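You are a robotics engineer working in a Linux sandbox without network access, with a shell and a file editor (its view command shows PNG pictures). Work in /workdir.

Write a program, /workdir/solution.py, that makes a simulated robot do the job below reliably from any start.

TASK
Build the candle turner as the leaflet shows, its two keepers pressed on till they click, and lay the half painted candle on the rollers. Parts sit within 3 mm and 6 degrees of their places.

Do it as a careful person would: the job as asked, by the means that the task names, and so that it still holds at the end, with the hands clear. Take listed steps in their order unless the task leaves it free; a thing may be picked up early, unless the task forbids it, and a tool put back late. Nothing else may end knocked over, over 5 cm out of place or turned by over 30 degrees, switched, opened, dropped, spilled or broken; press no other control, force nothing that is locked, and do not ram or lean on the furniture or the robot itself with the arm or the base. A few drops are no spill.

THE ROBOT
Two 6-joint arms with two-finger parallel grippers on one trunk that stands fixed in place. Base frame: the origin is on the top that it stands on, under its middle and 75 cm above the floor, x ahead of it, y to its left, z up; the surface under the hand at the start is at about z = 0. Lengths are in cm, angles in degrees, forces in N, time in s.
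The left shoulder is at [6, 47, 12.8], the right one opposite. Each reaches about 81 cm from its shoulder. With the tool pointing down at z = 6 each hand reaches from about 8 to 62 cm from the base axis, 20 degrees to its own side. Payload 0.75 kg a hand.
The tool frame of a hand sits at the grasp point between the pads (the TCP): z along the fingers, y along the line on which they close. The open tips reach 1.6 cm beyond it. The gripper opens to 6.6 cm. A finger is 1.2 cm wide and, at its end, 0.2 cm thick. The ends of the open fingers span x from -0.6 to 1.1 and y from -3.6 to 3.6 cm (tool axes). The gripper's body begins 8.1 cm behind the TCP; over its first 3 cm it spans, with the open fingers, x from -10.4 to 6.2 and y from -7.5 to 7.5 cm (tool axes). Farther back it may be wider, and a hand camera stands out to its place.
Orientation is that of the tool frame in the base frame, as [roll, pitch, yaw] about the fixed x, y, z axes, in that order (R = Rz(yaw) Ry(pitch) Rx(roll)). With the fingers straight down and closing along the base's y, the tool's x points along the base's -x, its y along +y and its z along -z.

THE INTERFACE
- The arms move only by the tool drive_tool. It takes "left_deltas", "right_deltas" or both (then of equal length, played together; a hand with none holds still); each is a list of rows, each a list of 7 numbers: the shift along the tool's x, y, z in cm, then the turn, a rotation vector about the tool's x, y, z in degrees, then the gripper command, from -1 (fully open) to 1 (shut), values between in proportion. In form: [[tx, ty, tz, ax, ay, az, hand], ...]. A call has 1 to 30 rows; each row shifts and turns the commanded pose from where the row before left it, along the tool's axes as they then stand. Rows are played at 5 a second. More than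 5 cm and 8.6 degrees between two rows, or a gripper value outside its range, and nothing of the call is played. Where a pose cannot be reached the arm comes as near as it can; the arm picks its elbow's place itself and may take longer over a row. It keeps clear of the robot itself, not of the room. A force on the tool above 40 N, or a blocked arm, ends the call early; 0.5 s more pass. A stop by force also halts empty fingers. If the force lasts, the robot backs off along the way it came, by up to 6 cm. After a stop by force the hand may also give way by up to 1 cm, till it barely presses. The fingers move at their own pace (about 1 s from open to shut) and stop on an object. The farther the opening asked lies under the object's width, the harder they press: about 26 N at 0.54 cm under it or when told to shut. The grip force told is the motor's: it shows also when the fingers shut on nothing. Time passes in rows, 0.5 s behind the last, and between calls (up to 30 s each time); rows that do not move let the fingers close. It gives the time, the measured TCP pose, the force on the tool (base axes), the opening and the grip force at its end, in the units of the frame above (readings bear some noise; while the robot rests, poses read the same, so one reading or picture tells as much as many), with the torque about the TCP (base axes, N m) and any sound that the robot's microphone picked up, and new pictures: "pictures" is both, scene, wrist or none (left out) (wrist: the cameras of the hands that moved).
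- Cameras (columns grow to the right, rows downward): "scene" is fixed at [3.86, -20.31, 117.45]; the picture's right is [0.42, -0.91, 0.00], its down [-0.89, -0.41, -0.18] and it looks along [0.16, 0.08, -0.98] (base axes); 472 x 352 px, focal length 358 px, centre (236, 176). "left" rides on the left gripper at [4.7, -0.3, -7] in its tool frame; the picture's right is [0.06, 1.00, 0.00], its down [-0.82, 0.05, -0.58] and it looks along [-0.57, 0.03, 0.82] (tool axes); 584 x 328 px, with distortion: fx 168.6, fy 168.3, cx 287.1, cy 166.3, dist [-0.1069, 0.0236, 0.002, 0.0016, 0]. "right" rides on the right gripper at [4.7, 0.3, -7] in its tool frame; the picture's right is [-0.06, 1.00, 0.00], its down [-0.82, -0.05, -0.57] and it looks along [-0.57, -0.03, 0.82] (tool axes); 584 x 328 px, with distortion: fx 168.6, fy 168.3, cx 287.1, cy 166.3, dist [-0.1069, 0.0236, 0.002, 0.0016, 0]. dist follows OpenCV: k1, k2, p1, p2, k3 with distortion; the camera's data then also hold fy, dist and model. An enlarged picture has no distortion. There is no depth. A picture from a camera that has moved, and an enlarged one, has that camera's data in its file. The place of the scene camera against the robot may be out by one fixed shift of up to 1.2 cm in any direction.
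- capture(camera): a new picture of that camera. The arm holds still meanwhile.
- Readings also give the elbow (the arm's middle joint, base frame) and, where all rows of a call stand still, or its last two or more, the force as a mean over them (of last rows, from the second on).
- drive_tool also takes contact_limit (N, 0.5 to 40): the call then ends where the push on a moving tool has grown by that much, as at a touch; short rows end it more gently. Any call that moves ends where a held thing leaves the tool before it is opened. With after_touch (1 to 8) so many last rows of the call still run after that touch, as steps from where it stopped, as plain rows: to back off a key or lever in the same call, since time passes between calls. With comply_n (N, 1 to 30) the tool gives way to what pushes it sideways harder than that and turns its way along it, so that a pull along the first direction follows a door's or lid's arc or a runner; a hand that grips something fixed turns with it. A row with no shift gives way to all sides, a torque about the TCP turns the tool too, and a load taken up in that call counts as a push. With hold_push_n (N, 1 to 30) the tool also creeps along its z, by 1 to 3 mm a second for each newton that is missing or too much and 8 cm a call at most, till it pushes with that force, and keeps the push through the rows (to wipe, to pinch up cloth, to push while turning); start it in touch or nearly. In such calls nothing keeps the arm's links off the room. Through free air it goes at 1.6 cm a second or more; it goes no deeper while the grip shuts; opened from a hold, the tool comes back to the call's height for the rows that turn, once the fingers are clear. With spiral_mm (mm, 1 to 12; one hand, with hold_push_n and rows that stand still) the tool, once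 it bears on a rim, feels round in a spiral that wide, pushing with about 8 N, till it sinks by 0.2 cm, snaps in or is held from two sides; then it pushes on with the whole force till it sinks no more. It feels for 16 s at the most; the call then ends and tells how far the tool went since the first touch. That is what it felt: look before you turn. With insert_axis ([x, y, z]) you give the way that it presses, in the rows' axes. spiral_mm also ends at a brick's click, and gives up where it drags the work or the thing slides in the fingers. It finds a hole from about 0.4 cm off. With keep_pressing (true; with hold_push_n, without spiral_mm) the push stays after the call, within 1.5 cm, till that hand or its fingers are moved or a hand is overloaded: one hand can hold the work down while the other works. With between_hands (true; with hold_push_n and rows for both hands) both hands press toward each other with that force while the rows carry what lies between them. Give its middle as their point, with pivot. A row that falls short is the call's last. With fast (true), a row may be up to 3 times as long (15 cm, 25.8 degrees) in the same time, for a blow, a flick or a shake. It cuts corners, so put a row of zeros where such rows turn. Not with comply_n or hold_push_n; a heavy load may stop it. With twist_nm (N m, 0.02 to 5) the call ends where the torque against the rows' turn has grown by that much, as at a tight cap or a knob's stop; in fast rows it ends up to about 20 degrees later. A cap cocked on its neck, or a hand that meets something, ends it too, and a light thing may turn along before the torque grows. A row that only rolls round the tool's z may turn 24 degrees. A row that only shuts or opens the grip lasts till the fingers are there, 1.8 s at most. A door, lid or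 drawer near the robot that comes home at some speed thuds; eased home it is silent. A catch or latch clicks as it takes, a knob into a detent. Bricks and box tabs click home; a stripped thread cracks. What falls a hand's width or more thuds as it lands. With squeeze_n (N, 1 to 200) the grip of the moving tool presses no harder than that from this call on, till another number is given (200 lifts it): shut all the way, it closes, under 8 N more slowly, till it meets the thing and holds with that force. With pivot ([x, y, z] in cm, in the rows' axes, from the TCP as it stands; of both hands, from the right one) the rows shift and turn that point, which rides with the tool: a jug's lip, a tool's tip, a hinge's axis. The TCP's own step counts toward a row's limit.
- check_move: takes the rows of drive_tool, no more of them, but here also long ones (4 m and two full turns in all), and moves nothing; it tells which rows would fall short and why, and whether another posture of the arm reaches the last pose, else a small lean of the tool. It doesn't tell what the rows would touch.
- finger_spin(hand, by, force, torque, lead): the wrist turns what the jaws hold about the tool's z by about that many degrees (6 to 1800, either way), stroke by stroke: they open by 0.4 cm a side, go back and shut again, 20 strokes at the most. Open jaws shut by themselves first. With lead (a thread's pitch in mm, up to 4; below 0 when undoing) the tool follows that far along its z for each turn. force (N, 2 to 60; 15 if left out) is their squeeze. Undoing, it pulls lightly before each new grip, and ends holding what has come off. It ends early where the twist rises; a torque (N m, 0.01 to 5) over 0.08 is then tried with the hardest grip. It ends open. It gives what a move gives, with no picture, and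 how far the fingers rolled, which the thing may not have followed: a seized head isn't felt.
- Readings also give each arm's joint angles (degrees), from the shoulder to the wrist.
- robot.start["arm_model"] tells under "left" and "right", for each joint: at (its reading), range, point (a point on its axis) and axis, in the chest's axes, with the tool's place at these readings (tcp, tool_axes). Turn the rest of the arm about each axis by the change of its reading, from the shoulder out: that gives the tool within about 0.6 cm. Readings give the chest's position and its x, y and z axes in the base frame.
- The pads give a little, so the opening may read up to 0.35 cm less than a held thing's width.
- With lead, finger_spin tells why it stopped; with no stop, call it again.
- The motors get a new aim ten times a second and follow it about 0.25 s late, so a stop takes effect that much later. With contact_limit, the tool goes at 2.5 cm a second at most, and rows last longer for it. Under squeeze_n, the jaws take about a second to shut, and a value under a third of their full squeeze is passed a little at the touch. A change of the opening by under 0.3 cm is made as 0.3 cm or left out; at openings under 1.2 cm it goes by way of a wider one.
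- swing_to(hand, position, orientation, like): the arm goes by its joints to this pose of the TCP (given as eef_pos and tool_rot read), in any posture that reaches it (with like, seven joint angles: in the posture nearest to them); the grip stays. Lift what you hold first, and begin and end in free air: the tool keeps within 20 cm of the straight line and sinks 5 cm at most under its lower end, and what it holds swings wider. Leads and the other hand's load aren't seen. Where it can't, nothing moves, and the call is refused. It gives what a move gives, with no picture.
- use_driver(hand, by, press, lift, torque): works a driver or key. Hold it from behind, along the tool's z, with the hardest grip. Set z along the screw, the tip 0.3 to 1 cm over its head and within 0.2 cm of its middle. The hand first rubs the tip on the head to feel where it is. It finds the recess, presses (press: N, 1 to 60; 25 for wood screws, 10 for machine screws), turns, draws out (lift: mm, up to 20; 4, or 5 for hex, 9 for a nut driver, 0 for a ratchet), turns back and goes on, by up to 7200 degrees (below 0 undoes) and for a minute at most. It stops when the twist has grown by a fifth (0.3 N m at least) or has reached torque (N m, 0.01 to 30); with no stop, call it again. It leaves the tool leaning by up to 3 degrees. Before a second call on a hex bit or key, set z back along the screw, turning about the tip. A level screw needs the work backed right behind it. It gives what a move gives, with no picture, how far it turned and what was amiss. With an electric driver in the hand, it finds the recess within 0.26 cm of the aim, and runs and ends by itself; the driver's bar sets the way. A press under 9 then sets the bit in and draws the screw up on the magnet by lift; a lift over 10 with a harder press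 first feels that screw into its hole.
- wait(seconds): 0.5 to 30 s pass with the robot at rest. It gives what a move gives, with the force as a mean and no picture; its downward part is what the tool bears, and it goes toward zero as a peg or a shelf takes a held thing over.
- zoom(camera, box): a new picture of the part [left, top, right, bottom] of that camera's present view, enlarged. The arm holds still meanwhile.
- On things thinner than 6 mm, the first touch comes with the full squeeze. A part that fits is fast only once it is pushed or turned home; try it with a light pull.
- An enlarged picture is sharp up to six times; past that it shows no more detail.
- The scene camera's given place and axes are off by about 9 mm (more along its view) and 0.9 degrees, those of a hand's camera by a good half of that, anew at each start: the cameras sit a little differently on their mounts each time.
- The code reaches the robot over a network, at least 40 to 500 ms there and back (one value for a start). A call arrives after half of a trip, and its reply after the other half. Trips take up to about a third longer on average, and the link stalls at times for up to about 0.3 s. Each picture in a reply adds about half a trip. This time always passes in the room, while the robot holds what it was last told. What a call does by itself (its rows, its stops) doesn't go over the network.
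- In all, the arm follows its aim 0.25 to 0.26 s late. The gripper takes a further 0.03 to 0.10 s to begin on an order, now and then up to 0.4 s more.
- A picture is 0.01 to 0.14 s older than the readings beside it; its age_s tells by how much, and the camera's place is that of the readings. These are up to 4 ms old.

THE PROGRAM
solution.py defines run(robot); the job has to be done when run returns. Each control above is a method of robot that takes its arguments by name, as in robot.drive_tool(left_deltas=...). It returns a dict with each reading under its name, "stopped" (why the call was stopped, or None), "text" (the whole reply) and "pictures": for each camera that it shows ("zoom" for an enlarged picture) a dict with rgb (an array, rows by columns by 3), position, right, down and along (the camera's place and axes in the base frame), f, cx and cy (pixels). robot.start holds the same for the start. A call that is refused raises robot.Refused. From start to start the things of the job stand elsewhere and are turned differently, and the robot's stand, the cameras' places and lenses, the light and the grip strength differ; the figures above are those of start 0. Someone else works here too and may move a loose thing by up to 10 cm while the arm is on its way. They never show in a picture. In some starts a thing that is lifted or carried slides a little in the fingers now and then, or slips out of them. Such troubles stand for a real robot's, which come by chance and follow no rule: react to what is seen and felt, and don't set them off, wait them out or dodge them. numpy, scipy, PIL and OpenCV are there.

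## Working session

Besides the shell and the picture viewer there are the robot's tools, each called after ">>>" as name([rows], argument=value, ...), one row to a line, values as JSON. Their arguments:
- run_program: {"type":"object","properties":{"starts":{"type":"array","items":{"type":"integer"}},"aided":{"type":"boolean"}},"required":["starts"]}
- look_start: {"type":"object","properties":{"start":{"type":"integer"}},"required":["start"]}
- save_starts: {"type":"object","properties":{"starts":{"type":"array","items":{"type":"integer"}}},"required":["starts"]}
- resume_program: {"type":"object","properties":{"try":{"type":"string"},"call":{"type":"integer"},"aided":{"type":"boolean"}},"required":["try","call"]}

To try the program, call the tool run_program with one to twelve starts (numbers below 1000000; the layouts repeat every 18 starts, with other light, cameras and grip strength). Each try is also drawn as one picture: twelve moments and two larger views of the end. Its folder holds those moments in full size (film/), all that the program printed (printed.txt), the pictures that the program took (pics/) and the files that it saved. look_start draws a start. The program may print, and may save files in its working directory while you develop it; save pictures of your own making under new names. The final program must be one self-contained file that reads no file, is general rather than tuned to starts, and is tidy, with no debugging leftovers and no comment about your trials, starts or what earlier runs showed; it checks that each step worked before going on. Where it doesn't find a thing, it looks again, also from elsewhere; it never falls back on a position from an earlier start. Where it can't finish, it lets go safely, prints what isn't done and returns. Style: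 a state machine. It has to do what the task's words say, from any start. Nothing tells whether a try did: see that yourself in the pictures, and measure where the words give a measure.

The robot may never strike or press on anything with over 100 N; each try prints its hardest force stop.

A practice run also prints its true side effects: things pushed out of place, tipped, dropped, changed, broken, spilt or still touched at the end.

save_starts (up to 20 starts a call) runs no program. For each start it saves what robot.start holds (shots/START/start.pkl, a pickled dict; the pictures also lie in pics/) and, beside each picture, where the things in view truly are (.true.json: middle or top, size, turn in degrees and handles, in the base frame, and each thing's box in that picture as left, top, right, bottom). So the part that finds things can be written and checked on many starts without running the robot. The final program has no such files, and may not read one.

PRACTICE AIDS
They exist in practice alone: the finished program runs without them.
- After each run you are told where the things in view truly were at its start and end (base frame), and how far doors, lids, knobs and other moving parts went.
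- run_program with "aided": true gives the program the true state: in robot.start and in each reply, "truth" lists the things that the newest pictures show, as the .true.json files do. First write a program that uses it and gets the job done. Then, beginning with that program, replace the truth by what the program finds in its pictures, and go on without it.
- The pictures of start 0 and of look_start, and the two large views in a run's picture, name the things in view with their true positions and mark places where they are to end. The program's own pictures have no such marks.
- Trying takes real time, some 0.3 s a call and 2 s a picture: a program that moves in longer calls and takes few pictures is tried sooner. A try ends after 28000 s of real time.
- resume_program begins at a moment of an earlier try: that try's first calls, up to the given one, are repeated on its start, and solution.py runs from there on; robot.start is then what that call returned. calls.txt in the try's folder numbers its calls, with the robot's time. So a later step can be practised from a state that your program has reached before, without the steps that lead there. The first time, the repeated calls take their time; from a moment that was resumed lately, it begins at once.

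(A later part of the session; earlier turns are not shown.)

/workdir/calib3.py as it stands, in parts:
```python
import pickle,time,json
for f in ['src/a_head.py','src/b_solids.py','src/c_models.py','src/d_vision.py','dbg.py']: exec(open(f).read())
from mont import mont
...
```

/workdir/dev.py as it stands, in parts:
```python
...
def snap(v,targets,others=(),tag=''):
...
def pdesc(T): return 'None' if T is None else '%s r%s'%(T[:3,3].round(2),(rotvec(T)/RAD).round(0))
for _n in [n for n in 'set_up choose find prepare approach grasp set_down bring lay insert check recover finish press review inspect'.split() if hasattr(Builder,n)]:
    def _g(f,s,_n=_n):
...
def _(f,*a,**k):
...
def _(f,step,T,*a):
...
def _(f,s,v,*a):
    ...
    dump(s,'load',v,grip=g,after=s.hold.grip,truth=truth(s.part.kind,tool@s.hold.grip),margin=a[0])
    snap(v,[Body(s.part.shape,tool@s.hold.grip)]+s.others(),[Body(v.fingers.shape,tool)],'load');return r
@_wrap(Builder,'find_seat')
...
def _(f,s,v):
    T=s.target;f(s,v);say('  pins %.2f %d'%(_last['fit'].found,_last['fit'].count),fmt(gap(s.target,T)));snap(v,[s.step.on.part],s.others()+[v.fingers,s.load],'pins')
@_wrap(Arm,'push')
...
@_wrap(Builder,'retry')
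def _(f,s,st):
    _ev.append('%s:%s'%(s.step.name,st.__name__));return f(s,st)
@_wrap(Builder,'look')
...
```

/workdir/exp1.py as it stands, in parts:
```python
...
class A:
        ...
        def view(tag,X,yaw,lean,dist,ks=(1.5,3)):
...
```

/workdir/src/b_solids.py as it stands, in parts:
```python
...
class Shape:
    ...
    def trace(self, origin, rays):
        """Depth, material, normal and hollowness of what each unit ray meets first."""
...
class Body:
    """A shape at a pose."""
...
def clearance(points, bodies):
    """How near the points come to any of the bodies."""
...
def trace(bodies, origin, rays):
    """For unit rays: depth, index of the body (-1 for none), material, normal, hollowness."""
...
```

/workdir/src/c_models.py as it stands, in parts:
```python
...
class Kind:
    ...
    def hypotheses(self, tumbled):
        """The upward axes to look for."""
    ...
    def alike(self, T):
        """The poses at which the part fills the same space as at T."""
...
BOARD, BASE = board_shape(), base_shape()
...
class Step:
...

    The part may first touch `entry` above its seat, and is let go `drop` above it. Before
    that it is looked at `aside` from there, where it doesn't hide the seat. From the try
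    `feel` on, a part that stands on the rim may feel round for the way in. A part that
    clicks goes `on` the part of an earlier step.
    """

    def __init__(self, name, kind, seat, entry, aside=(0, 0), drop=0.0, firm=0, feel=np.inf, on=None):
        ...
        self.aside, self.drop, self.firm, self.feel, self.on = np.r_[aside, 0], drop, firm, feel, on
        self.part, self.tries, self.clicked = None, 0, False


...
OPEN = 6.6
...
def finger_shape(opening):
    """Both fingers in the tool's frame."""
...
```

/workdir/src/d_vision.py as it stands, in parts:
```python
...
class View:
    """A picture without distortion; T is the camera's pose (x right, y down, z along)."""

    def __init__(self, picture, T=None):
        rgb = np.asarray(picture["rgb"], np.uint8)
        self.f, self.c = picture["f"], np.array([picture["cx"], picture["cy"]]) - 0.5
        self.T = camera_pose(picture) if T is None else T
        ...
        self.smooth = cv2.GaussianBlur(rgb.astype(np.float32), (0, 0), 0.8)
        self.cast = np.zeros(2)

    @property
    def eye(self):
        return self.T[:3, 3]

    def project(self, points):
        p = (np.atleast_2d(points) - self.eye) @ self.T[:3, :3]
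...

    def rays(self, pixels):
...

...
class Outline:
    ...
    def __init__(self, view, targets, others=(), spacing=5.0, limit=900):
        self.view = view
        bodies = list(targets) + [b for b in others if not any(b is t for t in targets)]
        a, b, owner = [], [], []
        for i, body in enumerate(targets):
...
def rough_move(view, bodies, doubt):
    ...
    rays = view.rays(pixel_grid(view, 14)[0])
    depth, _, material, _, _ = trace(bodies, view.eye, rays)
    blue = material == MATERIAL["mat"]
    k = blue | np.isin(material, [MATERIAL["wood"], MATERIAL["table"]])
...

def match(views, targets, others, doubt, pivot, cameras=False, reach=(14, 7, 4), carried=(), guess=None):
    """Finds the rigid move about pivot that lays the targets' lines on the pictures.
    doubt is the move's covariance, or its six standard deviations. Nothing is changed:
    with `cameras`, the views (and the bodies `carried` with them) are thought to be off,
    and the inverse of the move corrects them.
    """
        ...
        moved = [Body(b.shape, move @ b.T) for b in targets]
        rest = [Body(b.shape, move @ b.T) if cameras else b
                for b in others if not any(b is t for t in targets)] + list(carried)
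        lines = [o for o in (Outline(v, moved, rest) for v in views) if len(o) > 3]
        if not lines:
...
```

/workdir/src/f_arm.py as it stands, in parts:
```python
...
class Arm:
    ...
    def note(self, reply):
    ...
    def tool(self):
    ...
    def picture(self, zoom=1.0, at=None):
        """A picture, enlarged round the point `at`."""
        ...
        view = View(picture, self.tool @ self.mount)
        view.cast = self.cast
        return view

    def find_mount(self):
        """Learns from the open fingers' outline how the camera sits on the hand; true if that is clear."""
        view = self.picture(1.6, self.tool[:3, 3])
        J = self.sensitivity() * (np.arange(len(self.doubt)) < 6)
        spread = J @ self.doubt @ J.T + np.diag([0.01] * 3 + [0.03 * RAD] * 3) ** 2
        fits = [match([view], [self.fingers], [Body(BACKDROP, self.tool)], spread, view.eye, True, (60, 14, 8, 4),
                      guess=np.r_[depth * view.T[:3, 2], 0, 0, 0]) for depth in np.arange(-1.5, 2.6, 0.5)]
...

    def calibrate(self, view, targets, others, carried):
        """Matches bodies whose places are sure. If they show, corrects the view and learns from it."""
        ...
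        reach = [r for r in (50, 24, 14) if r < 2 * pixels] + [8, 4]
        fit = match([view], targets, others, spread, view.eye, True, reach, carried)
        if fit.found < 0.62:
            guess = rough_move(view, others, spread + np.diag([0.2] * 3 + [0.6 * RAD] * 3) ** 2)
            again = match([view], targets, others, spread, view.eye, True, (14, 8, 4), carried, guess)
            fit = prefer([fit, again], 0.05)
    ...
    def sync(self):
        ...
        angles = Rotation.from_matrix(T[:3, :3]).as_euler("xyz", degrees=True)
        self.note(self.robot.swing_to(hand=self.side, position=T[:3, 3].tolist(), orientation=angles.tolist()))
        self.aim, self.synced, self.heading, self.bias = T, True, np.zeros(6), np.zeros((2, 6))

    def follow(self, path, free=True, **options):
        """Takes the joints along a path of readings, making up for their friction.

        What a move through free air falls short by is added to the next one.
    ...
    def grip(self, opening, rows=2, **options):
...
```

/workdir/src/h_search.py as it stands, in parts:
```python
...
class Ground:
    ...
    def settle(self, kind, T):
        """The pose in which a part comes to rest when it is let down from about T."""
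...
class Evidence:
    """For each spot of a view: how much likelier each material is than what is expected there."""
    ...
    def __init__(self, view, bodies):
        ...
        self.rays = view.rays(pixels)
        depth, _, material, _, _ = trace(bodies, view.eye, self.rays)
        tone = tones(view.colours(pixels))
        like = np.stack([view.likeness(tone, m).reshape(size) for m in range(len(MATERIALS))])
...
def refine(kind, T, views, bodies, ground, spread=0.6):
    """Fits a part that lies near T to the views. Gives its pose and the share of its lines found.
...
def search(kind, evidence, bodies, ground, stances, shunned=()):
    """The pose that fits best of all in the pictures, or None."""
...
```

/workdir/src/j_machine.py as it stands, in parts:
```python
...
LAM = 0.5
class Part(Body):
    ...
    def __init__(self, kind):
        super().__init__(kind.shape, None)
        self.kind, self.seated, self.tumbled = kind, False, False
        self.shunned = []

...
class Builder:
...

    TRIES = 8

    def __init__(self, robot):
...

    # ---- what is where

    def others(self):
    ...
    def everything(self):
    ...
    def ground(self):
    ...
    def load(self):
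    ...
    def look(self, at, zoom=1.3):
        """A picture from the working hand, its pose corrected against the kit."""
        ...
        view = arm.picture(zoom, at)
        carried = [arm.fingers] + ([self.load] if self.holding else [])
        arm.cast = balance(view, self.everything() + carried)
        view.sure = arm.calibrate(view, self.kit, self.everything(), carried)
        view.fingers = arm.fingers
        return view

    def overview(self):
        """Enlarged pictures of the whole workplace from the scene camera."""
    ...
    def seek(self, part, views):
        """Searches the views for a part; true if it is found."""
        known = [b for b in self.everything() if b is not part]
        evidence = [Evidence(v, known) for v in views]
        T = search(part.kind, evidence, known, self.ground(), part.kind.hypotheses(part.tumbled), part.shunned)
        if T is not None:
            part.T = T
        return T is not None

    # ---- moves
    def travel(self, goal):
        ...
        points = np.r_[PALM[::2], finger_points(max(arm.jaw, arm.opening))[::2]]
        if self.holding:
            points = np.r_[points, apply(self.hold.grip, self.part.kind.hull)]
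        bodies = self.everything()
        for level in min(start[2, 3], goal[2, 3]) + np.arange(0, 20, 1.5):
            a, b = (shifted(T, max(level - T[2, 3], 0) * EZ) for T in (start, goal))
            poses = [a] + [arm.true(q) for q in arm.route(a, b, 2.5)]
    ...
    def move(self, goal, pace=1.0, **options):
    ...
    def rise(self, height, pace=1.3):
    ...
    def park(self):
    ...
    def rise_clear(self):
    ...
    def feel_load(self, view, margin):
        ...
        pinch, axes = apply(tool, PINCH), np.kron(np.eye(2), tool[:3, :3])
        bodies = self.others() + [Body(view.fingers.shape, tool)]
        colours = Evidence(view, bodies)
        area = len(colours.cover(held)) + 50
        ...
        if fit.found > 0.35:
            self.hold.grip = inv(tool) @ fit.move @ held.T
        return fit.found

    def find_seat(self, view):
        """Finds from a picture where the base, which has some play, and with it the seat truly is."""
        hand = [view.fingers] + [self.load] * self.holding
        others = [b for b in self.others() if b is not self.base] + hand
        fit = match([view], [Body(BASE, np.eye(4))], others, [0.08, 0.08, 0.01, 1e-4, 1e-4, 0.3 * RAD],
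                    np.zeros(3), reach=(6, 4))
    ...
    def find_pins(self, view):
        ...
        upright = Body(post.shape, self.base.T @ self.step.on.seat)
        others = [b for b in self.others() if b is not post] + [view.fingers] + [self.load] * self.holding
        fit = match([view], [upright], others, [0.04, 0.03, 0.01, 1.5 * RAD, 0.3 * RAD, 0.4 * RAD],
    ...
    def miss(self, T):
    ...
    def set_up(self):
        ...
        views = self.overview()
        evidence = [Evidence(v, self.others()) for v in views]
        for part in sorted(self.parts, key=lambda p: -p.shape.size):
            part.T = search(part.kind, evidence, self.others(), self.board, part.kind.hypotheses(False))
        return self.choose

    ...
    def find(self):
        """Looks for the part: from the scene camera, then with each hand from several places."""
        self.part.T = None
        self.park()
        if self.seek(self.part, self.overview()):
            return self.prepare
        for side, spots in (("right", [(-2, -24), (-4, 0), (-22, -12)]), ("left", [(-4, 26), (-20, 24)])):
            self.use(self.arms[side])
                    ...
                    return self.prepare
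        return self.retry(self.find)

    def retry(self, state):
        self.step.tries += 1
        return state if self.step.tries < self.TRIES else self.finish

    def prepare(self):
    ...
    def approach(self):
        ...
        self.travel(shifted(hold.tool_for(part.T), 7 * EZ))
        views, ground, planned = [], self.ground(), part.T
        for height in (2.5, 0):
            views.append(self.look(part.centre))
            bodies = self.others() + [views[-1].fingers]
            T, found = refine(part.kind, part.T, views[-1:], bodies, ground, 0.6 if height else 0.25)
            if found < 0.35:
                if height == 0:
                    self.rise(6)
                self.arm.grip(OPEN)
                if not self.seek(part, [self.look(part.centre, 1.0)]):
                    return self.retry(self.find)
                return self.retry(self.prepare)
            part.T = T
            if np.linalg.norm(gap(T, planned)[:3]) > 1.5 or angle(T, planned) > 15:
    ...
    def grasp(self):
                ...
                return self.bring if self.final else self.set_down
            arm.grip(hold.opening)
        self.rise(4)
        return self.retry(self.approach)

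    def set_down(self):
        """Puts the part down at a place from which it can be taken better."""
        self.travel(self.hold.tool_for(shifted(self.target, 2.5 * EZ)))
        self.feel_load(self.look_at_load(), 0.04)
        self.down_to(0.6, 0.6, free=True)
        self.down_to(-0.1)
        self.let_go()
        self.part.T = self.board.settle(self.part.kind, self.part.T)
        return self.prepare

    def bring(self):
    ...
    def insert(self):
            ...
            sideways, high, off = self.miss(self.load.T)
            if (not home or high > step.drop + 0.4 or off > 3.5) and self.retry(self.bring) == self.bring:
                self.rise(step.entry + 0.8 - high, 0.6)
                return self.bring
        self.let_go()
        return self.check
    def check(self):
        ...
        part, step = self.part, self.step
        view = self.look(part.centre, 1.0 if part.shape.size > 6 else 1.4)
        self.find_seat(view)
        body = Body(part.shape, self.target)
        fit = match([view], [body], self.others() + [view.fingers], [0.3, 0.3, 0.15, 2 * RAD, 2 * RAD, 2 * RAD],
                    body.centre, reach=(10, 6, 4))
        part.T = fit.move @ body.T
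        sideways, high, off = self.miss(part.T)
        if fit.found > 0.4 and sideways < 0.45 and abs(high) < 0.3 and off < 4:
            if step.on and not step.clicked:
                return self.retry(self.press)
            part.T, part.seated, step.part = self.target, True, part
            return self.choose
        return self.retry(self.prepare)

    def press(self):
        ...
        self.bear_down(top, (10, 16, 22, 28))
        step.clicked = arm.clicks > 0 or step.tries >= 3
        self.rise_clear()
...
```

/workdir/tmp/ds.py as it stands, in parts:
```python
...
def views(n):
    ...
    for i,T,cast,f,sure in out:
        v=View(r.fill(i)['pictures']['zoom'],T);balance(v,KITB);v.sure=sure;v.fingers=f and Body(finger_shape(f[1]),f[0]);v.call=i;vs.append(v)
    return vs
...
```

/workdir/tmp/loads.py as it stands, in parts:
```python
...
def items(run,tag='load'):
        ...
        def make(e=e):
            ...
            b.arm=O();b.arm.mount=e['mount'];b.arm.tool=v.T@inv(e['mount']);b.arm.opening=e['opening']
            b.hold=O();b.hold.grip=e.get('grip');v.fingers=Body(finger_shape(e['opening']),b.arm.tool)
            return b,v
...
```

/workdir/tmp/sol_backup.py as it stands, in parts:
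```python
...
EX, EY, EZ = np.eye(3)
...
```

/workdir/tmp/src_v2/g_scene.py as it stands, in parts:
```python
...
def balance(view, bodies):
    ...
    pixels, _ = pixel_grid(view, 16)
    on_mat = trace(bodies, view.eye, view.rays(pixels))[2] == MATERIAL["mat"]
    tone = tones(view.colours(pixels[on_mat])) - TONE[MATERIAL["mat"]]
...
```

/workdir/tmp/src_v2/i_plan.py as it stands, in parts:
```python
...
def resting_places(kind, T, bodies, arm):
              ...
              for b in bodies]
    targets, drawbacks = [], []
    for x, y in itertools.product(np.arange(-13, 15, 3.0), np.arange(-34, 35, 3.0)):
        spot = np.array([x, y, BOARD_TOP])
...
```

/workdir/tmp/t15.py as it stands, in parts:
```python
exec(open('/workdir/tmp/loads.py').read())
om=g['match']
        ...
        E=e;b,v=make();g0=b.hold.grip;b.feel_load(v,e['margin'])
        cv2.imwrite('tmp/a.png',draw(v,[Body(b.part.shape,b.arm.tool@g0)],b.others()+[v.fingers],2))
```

View /workdir/tmp/a.png

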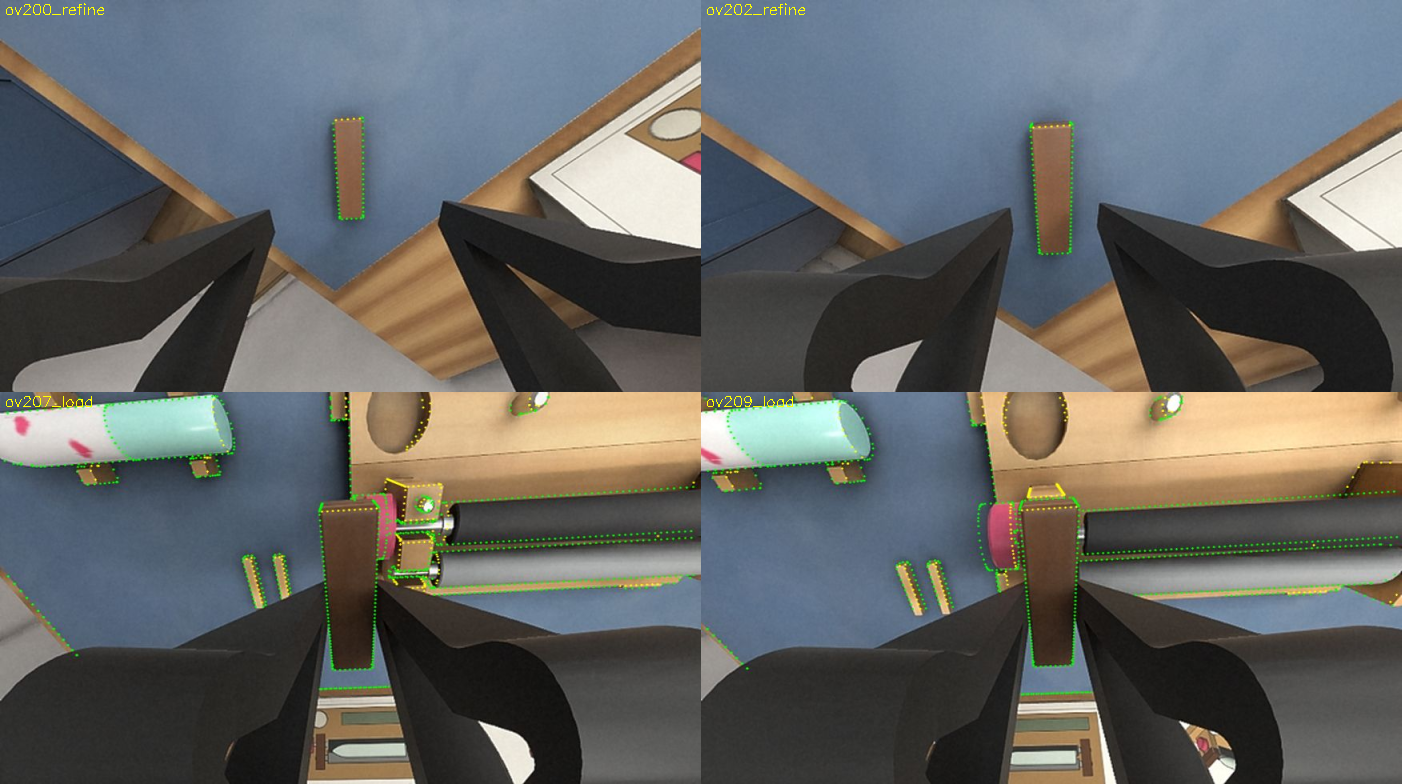

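```bash
cd /workdir && grep -c "== recover" runs/01[5-8]*/trace.txt | grep -v ":0"; python3 - <<'E'
p='src/j_machine.py';s=open(p).read()
def rep(a,b):
    global s
    assert s.count(a)==1,(s.count(a),a)
    s=s.replace(a,b)
rep("    TRIES = 8\n","    PATIENCE = 16\n")
rep('''        return self.retry(self.find)

    def retry(self, state):
        self.step.tries += 1
        return state if self.step.tries < self.TRIES else self.finish
''','''        self.part.shunned, self.part.tumbled = [], True
        return self.retry(self.find, 4)
''')
rep('''    # ---- what is where
''','''    def retry(self, state, weight=1):
        """The state to go on with after a setback, unless the step has had too many."""
        self.step.setbacks += weight
        if self.step.setbacks < self.PATIENCE:
            return state
        return self.put_back if self.holding else self.finish

    # ---- what is where
''')
rep('''                self.arm.grip(OPEN)
                if not self.seek(part, [self.look(part.centre, 1.0)]):
                    return self.retry(self.find)
                return self.retry(self.prepare)
''','''                self.arm.grip(OPEN)
                part.shunned += [part.centre] * part.sought
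                return self.retry(self.find)
''')
rep('''            arm.grip(hold.opening)
        self.rise(4)
        return self.retry(self.approach)
''','''            arm.grip(hold.opening)
        self.rise_clear()
        return self.retry(self.approach if self.step.setbacks % 2 == 0 else self.find)

    def put_back(self):
        """Picks a free place for a part that won't go in, so that it can be taken afresh."""
        kind, hold, bodies = self.part.kind, self.hold, self.others()
        places, drawbacks = resting_places(kind, self.load.T, bodies, self.arm)
        order = np.argsort(drawbacks + strain(self.arm, hold.tool_for(np.array(places))))
        roomy = (i for i in order[:50] if room_to_open(hold, kind, shifted(places[i], 0.1 * EZ), bodies))
        self.target = places[next(roomy, order[0])]
        return self.set_down
''')
rep('''        self.part.T = self.board.settle(self.part.kind, self.part.T)
        return self.prepare
''','''        self.part.T = self.board.settle(self.part.kind, self.part.T)
        return self.retry(self.prepare)
''')
rep('''            if (not home or high > step.drop + 0.4 or off > 3.5) and self.retry(self.bring) == self.bring:
                self.rise(step.entry + 0.8 - high, 0.6)
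                return self.bring
''','''            if not home or high > step.drop + 0.4 or off > 3.5:
                self.rise(step.entry + 0.8 - high, 0.6)
                step.tries += 1
                return self.retry(self.bring if step.tries % 4 else self.put_back)
''')
rep('''        if T is not None:
            part.T = T
        return T is not None
''','''        part.T, part.sought = T, True
        return T is not None
''')
rep("self.kind, self.seated, self.tumbled = kind, False, False\n        self.shunned = []","self.kind, self.shunned = kind, []\n        self.seated = self.tumbled = self.sought = False")
rep('''        self.part.T = None
        self.park()
''','''        self.part.T = None
        if self.arm and self.seek(self.part, [self.look(apply(self.arm.tool, [2, 0, 8]), 1.0)]):
            return self.prepare
        self.park()
''')
rep('''        known = [b for b in self.everything() if b is not part]
        evidence = [Evidence(v, known) for v in views]
        T = search(part.kind, evidence, known, self.ground(), part.kind.hypotheses(part.tumbled), part.shunned)
        part.T, part.sought = T, True
        return T is not None
''','''        evidence = [Evidence(v, self.others() + v.hand) for v in views]
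        stances = part.kind.hypotheses(part.tumbled)
        part.T = search(part.kind, evidence, self.others() + views[0].hand, self.ground(), stances, part.shunned)
        part.sought = True
        return part.T is not None
''')
rep('''        carried = [arm.fingers] + ([self.load] if self.holding else [])
        arm.cast = balance(view, self.everything() + carried)
        view.sure = arm.calibrate(view, self.kit, self.everything(), carried)
        view.fingers = arm.fingers
        return view
''','''        carried = [arm.fingers] + ([self.load] if self.holding else [])
        arm.cast = balance(view, self.everything() + carried)
        view.sure = arm.calibrate(view, self.kit, self.everything(), carried)
        view.fingers = arm.fingers
        view.hand = [view.fingers]
        return view
''')
rep('''        view = self.look(part.centre, 1.0 if part.shape.size > 6 else 1.4)
        self.find_seat(view)
        body = Body(part.shape, self.target)
        fit = match([view], [body], self.others() + [view.fingers], [0.3, 0.3, 0.15, 2 * RAD, 2 * RAD, 2 * RAD],
                    body.centre, reach=(10, 6, 4))
        part.T = fit.move @ body.T
        sideways, high, off = self.miss(part.T)
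        if fit.found > 0.4 and sideways < 0.45 and abs(high) < 0.3 and off < 4:
            if step.on and not step.clicked:
                return self.retry(self.press)
            part.T, part.seated, step.part = self.target, True, part
            return self.choose
        return self.retry(self.prepare)
''','''        views, above = [], self.arm.tool
        for aside in ((0, 0, 0), (-4, 3, 2), (1, -4, 2)):
            if views:
                self.move(shifted(above, aside), 1.5)
            views.append(self.look(part.centre, 1.0 if part.shape.size > 6 else 1.4))
            self.find_seat(views[-1])
            body = Body(part.shape, self.target)
            fit = match(views, [body], self.others(), [0.3, 0.3, 0.15, 2 * RAD, 2 * RAD, 2 * RAD], body.centre,
                        reach=(10, 6, 4))
            part.T = fit.move @ body.T
            sideways, high, off = self.miss(part.T)
            if fit.found > 0.4 and sideways < 0.45 and abs(high) < 0.3 and off < 4:
                if step.on and not step.clicked:
                    return self.retry(self.press)
                part.T, part.seated, step.part = self.target, True, part
                return self.choose
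        if step.on and fit.found > 0.4 and sideways < 0.45 and off < 8:
            return self.retry(self.press, 2)
        return self.retry(self.prepare if fit.found > 0.6 else self.find)
''')
rep("step.clicked = arm.clicks > 0 or step.tries >= 3","step.presses += 1\n        step.clicked = arm.clicks > 0 or step.presses >= 3")
# views carry their own hand
rep('''            bodies = self.others() + [views[-1].fingers]
            T, found = refine(part.kind, part.T, views[-1:], bodies, ground, 0.6 if height else 0.25)
''','''            T, found = refine(part.kind, part.T, [self.look(part.centre)], self.others(), ground, 0.25 + 0.14 * height)
''')
rep('''        views, ground, planned = [], self.ground(), part.T
        for height in (2.5, 0):
            views.append(self.look(part.centre))
''','''        ground, planned = self.ground(), part.T
        for height in (2.5, 0):
''')
rep('''        view.fingers = arm.fingers
        view.hand = [view.fingers]
        return view
''','''        return view
''')
rep('''        carried = [arm.fingers] + ([self.load] if self.holding else [])
        arm.cast = balance(view, self.everything() + carried)
        view.sure = arm.calibrate(view, self.kit, self.everything(), carried)
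''','''        if self.holding:
            view.load = [Body(self.part.shape, inv(arm.mount) @ self.hold.grip)]
        arm.cast = balance(view, self.everything())
        view.sure = arm.calibrate(view, self.kit, self.everything())
''')
rep('''        evidence = [Evidence(v, self.others() + v.hand) for v in views]
        stances = part.kind.hypotheses(part.tumbled)
        part.T = search(part.kind, evidence, self.others() + views[0].hand, self.ground(), stances, part.shunned)
''','''        evidence = [Evidence(v, self.others()) for v in views]
        stances = part.kind.hypotheses(part.tumbled)
        part.T = search(part.kind, evidence, self.others(), self.ground(), stances, part.shunned)
''')
rep('''        bodies = self.others() + [Body(view.fingers.shape, tool)]
        colours''','''        bodies, view.load = self.others(), []
        colours''')
rep('''            self.hold.grip = inv(tool) @ fit.move @ held.T
''','''            self.hold.grip = inv(tool) @ fit.move @ held.T
        view.load = [Body(held.shape, inv(self.arm.mount) @ self.hold.grip)]
''')
rep('''        hand = [view.fingers] + [self.load] * self.holding
        others = [b for b in self.others() if b is not self.base] + hand
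''','''        others = [b for b in self.others() if b is not self.base]
''')
rep("[b for b in self.others() if b is not post] + [view.fingers] + [self.load] * self.holding","[b for b in self.others() if b is not post]")
open(p,'w').write(s)

p='src/d_vision.py';s=open(p).read()
rep('''    """A picture without distortion; T is the camera's pose (x right, y down, z along)."""
''','''    """A picture without distortion; T is the camera's pose (x right, y down, z along).

    The fingers and their load ride with a hand's camera, and are kept in its frame.
    """
''')
rep('''        self.cast = np.zeros(2)

    @property
    def eye(self):
        return self.T[:3, 3]
''','''        self.cast, self.fingers, self.load = np.zeros(2), [], []

    @property
    def eye(self):
        return self.T[:3, 3]

    @property
    def riders(self):
        return [Body(b.shape, self.T @ b.T) for b in self.fingers + self.load]
''')
rep("if not any(b is t for t in targets)]\n        a, b, owner","if not any(b is t for t in targets)] + view.riders\n        a, b, owner")
rep("    depth, _, material, _, _ = trace(bodies, view.eye, rays)\n    blue","    depth, _, material, _, _ = trace(bodies, view.eye, rays)\n    blue")
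rep("reach=(14, 7, 4), carried=(), guess=None","reach=(14, 7, 4), guess=None")
rep('''    with `cameras`, the views (and the bodies `carried` with them) are thought to be off,
    and the inverse of the move corrects them.''','''    with `cameras`, the views are thought to be off, and the inverse of the move corrects them.''')
rep('''        rest = [Body(b.shape, move @ b.T) if cameras else b
                for b in others if not any(b is t for t in targets)] + list(carried)
''','''        rest = [Body(b.shape, move @ b.T) if cameras else b for b in others if not any(b is t for t in targets)]
''')
open(p,'w').write(s)

p='src/f_arm.py';s=open(p).read()
rep('''        view.cast = self.cast
        return view
''','''        view.cast, view.fingers = self.cast, [Body(finger_shape(self.opening), inv(self.mount))]
        return view
''')
rep('''        view = self.picture(1.6, self.tool[:3, 3])
''','''        view = self.picture(1.6, self.tool[:3, 3])
        fingers, view.fingers = view.riders, []
''')
rep("match([view], [self.fingers], [Body","match([view], fingers, [Body")
rep('''    @property
    def fingers(self):
        return Body(finger_shape(self.opening), self.tool)

''','')
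rep("def calibrate(self, view, targets, others, carried):","def calibrate(self, view, targets, others):")
rep("True, reach, carried)","True, reach)")
rep("(14, 8, 4), carried, guess)","(14, 8, 4), guess)")
rep('''        self.note(self.robot.swing_to(hand=self.side, position=T[:3, 3].tolist(), orientation=angles.tolist()))
        self.aim, self.synced, self.heading, self.bias = T, True, np.zeros(6), np.zeros((2, 6))
''','''        try:
            self.note(self.robot.swing_to(hand=self.side, position=T[:3, 3].tolist(), orientation=angles.tolist()))
        except self.robot.Refused:
            return
        self.aim, self.synced, self.heading, self.bias = T, True, np.zeros(6), np.zeros((2, 6))
''')
open(p,'w').write(s)

p='src/g_scene.py';s=open(p).read()
rep("trace(bodies, view.eye, view.rays(pixels))","trace(bodies + view.riders, view.eye, view.rays(pixels))")
open(p,'w').write(s)
p='src/h_search.py';s=open(p).read()
rep("trace(bodies, view.eye, self.rays)\n        tone","trace(bodies + view.riders, view.eye, self.rays)\n        tone")
open(p,'w').write(s)

p='src/c_models.py';s=open(p).read()
rep("        self.part, self.tries, self.clicked = None, 0, False\n","        self.part, self.clicked = None, False\n        self.tries = self.presses = self.setbacks = 0\n")
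rep('''    that it is looked at `aside` from there, where it doesn't hide the seat. From the try
    `feel` on, a part that stands on the rim may feel round for the way in. A part that
    clicks goes `on` the part of an earlier step.
''','''    that it is looked at `aside` from there, where it doesn't hide the seat. A part that stays
    behind is pushed with the force `firm`, and from the try `feel` on it may feel round for
    the way in. A part that clicks goes `on` the part of an earlier step.
''')
open(p,'w').write(s)

p='src/i_plan.py';s=open(p).read()
rep('''    targets, drawbacks = [], []
    for x, y''','''    targets = [S for bed in kind.beds for S in kind.alike(bed)
               if kind.spin is EY and clearance(apply(bed, kind.hull), [b for b in bodies if b.shape is not BOARD]) > 1]
    drawbacks = [-2.0] * len(targets)
    for x, y''')
open(p,'w').write(s)

p='dev.py';s=open(p).read()
rep("snap(v,[Body(s.part.shape,tool@s.hold.grip)]+s.others(),[Body(v.fingers.shape,tool)],'load');return r","l,v.load=v.load,[];snap(v,[Body(s.part.shape,tool@s.hold.grip)]+s.others(),[],'load');v.load=l;return r")
rep("s.others()+[v.fingers,s.load],'pins')","s.others(),'pins')")
rep("set_down bring lay","set_down put_back bring lay")
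rep("def _(f,s,st):\n    _ev.append('%s:%s'%(s.step.name,st.__name__));return f(s,st)","def _(f,s,st,*a):\n    if _sys._getframe(2).f_code.co_name!='set_down': _ev.append('%s:%s'%(s.step.name,st.__name__))\n    return f(s,st,*a)")
open(p,'w').write(s)
p='tmp/loads.py';s=open(p).read()
rep("v.fingers=Body(finger_shape(e['opening']),b.arm.tool)","v.fingers=[Body(finger_shape(e['opening']),inv(e['mount']))]")
open(p,'w').write(s)
E
sed -i 's/b.others()+\[v.fingers\]/b.others()/; s/b.feel_load(v,e\[.margin.\])/&;v.load=[]/' tmp/t15.py; sed -i 's/v.fingers=f and Body(finger_shape(f\[1\]),f\[0\])/v.fingers=[Body(finger_shape(f[1]),inv(T)@f[0])] if f else []/' tmp/ds.py
./build.sh dev && python3 replay.py runs/018_start21 60; tail -30 tmp/replay/trace.txt | cut -c1-200; cat tmp/o2.txt
```

```text
runs/016_start1/trace.txt:2
retries []
ended call 60: drive_tool
 42   55   cal 0.86 111 [-0.    0.02  0.02] [ 0. -0. -0.] 
 42   55   load 0.64 [ 0.  0. -0.] [ 0. -0. -0.] vs target [ 0.11 -0.02 -0.01] [ 0.4 -0.3 -0.2]  ERR [ 0.09 -0.04 -0.06] z[-0.  -0.1] tilt 1
 42   55   miss 0.11 -0.01 0.5 fit 0.58  ERR [ 0.09 -0.05 -0.06] z[-0.  -0.1] tilt 1
 43   56   grip w3.00 0.0
 44   59   move r [ 1.7 -8.6 10. ] [-0.06 -0.04 -0.22] [0.  0.  0.1] w3.00 [ 1.  2. -7.]
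 45   60   move r [ 1.7 -8.6 12.5] [ 0.    0.02 -0.  ] [ 0.1 -0.1  0.2] w6.59 [ 2.  1. -6.]
 45   60 == check right post 
 46   60   cal 0.87 350 [-0.01 -0.02  0.02] [-0. -0. -0.] 
 46   60   base 0.86 [ 0. -0. -0.] [ 0.  -0.  -0.1]
 46   60   miss 0.07 -0.07 1.3 fit 0.79  ERR [ 0.05 -0.04 -0.12] z[-0.1 -0. ] tilt 0
 46   60 == choose right post 
 46   60 == prepare left post 
 46   60   plan left [ 5.05 17.51  0.9 ] r[ 0. -0.  0.] tilt 30 w1.4 open 3.2 [-13.   -4.    0.9] r[  0.   0. -60.]
 46   60 == approach left post 
 47   66   move r [-12.9 -41.2  24.8] [-0.06 -0.01 -0.02] [-0.2  0.1  0.1] w6.59 [ 6. -1.  2.]
 48   70   move l [-5.9 19.9 17.1] [ 0.15 -0.15  0.06] [-0.2 -0.3 -0.1] w6.59 [-4.  6. -2.]
 49   70   mount True [0.7  0.98 0.98 0.98 0.98 0.57 0.52 0.5  0.44] [-0.19 -0.24  0.42] [ 0.1  0.3 -0.1]
 50   70   cal 0.84 461 [ 0.63 -0.01  0.3 ] [-4.   2.6  3.7] 
 51   73   move l [-2.9 15.9 16.1] [ 0.07 -0.05  0.09] [-0.1 -0.  -0.2] w6.59 [-5.  6.  0.]
 52   73   cal 0.90 435 [-0.03  0.   -0.02] [ 0.1  0.1 -0.1] 
 53   76   move l [-7.9 17.9 14.1] [ 0.06 -0.07  0.06] [-0.2  0.1 -0.1] w6.59 [  6. -11.  -1.]
 54   76   cal 0.86 404 [ 0.01 -0.01 -0.06] [ 0.1 -0.1 -0. ] 
 55   79   move l [ 5.2 17.5 12.5] [0.   0.03 0.08] [-0.2 22.6  0. ] w6.59 [-11.  14.  -3.]
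 56   79   cal 0.87 224 [ 0.09  0.22 -0.06] [-0.1 -0.   0.1] 
 56   79   refine 0.85 [-0.01  0.    0.  ] [-0.2 -0.1 -0. ] [ 5.04 17.5   0.9 ] r[-0. -0. -0.]  ERR [ 0.03  0.   -0.05] z[-0.  0.] tilt 0
 57   81   move l [ 5.3 17.5  7.9] [ 0.06  0.03 -0.04] [ 0.1 22.5  0.2] w3.21 [ 1. -2.  4.]
 58   81   cal 0.90 178 [0.07 0.02 0.02] [-0.  -0.   0.1] 
 58   81   refine 0.78 [-0.01  0.01  0.  ] [-0.  -0.   0.1] [ 5.04 17.51  0.9 ] r[-0. -0.  0.]  ERR [ 0.02  0.01 -0.05] z[-0.  0.] tilt 0
 59   83   move l [ 5.2 17.6  5.4] [ 0.01  0.05 -0.03] [-0.  22.6  0.1] w3.21 [ 1. -2.  4.]
 59   83 == grasp left post 
0 20.8s ['left post 9.6 111', 'MISS left keeper']
1 22.5s ['left post 2.4 102']
2 20.5s ['left post 14.4 94', 'left keeper 2.9 92']
3 21.4s ['hand rest 0.2 6', 'right post 13.4 99', 'left keeper 2.1 116']
4 24.7s ['left post 0.6 1']
5 30.1s []
6 26.1s ['hand rest 0.5 15', 'left post 0.5 1', 'lacquer pot 0.2 10']
7 26.5s ['left post 2.2 103', 'left keeper 0.1 180']
8 27.2s ['right post 0.5 1', 'left post 0.5 1', 'left keeper 0.1 180']
9 29.7s ['left post 0.6 2', 'left keeper 2.5 118']
10 30.2s ['left post 0.5 1', 'right keeper 0.0 90']
11 27.7s ['left post 1.1 84', 'left keeper 0.0 180']
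12 35.1s ['MISS drive roller', 'MISS plain roller', 'right post 0.6 6', 'left post 1.0 4', 'left keeper 2.7 90']
13 22.7s ['right keeper 2.4 108', 'left keeper 3.1 114']
14 32.5s ['MISS drive roller', 'MISS plain roller', 'right post 5.9 97', 'right keeper 0.0 180']
15 22.8s ['left post 9.0 44', 'MISS left keeper']
16 22.0s ['right post 0.5 1', 'left post 16.4 91', 'left keeper 2.8 99']
17 20.8s ['MISS drive roller', 'left keeper 0.0 180']
```

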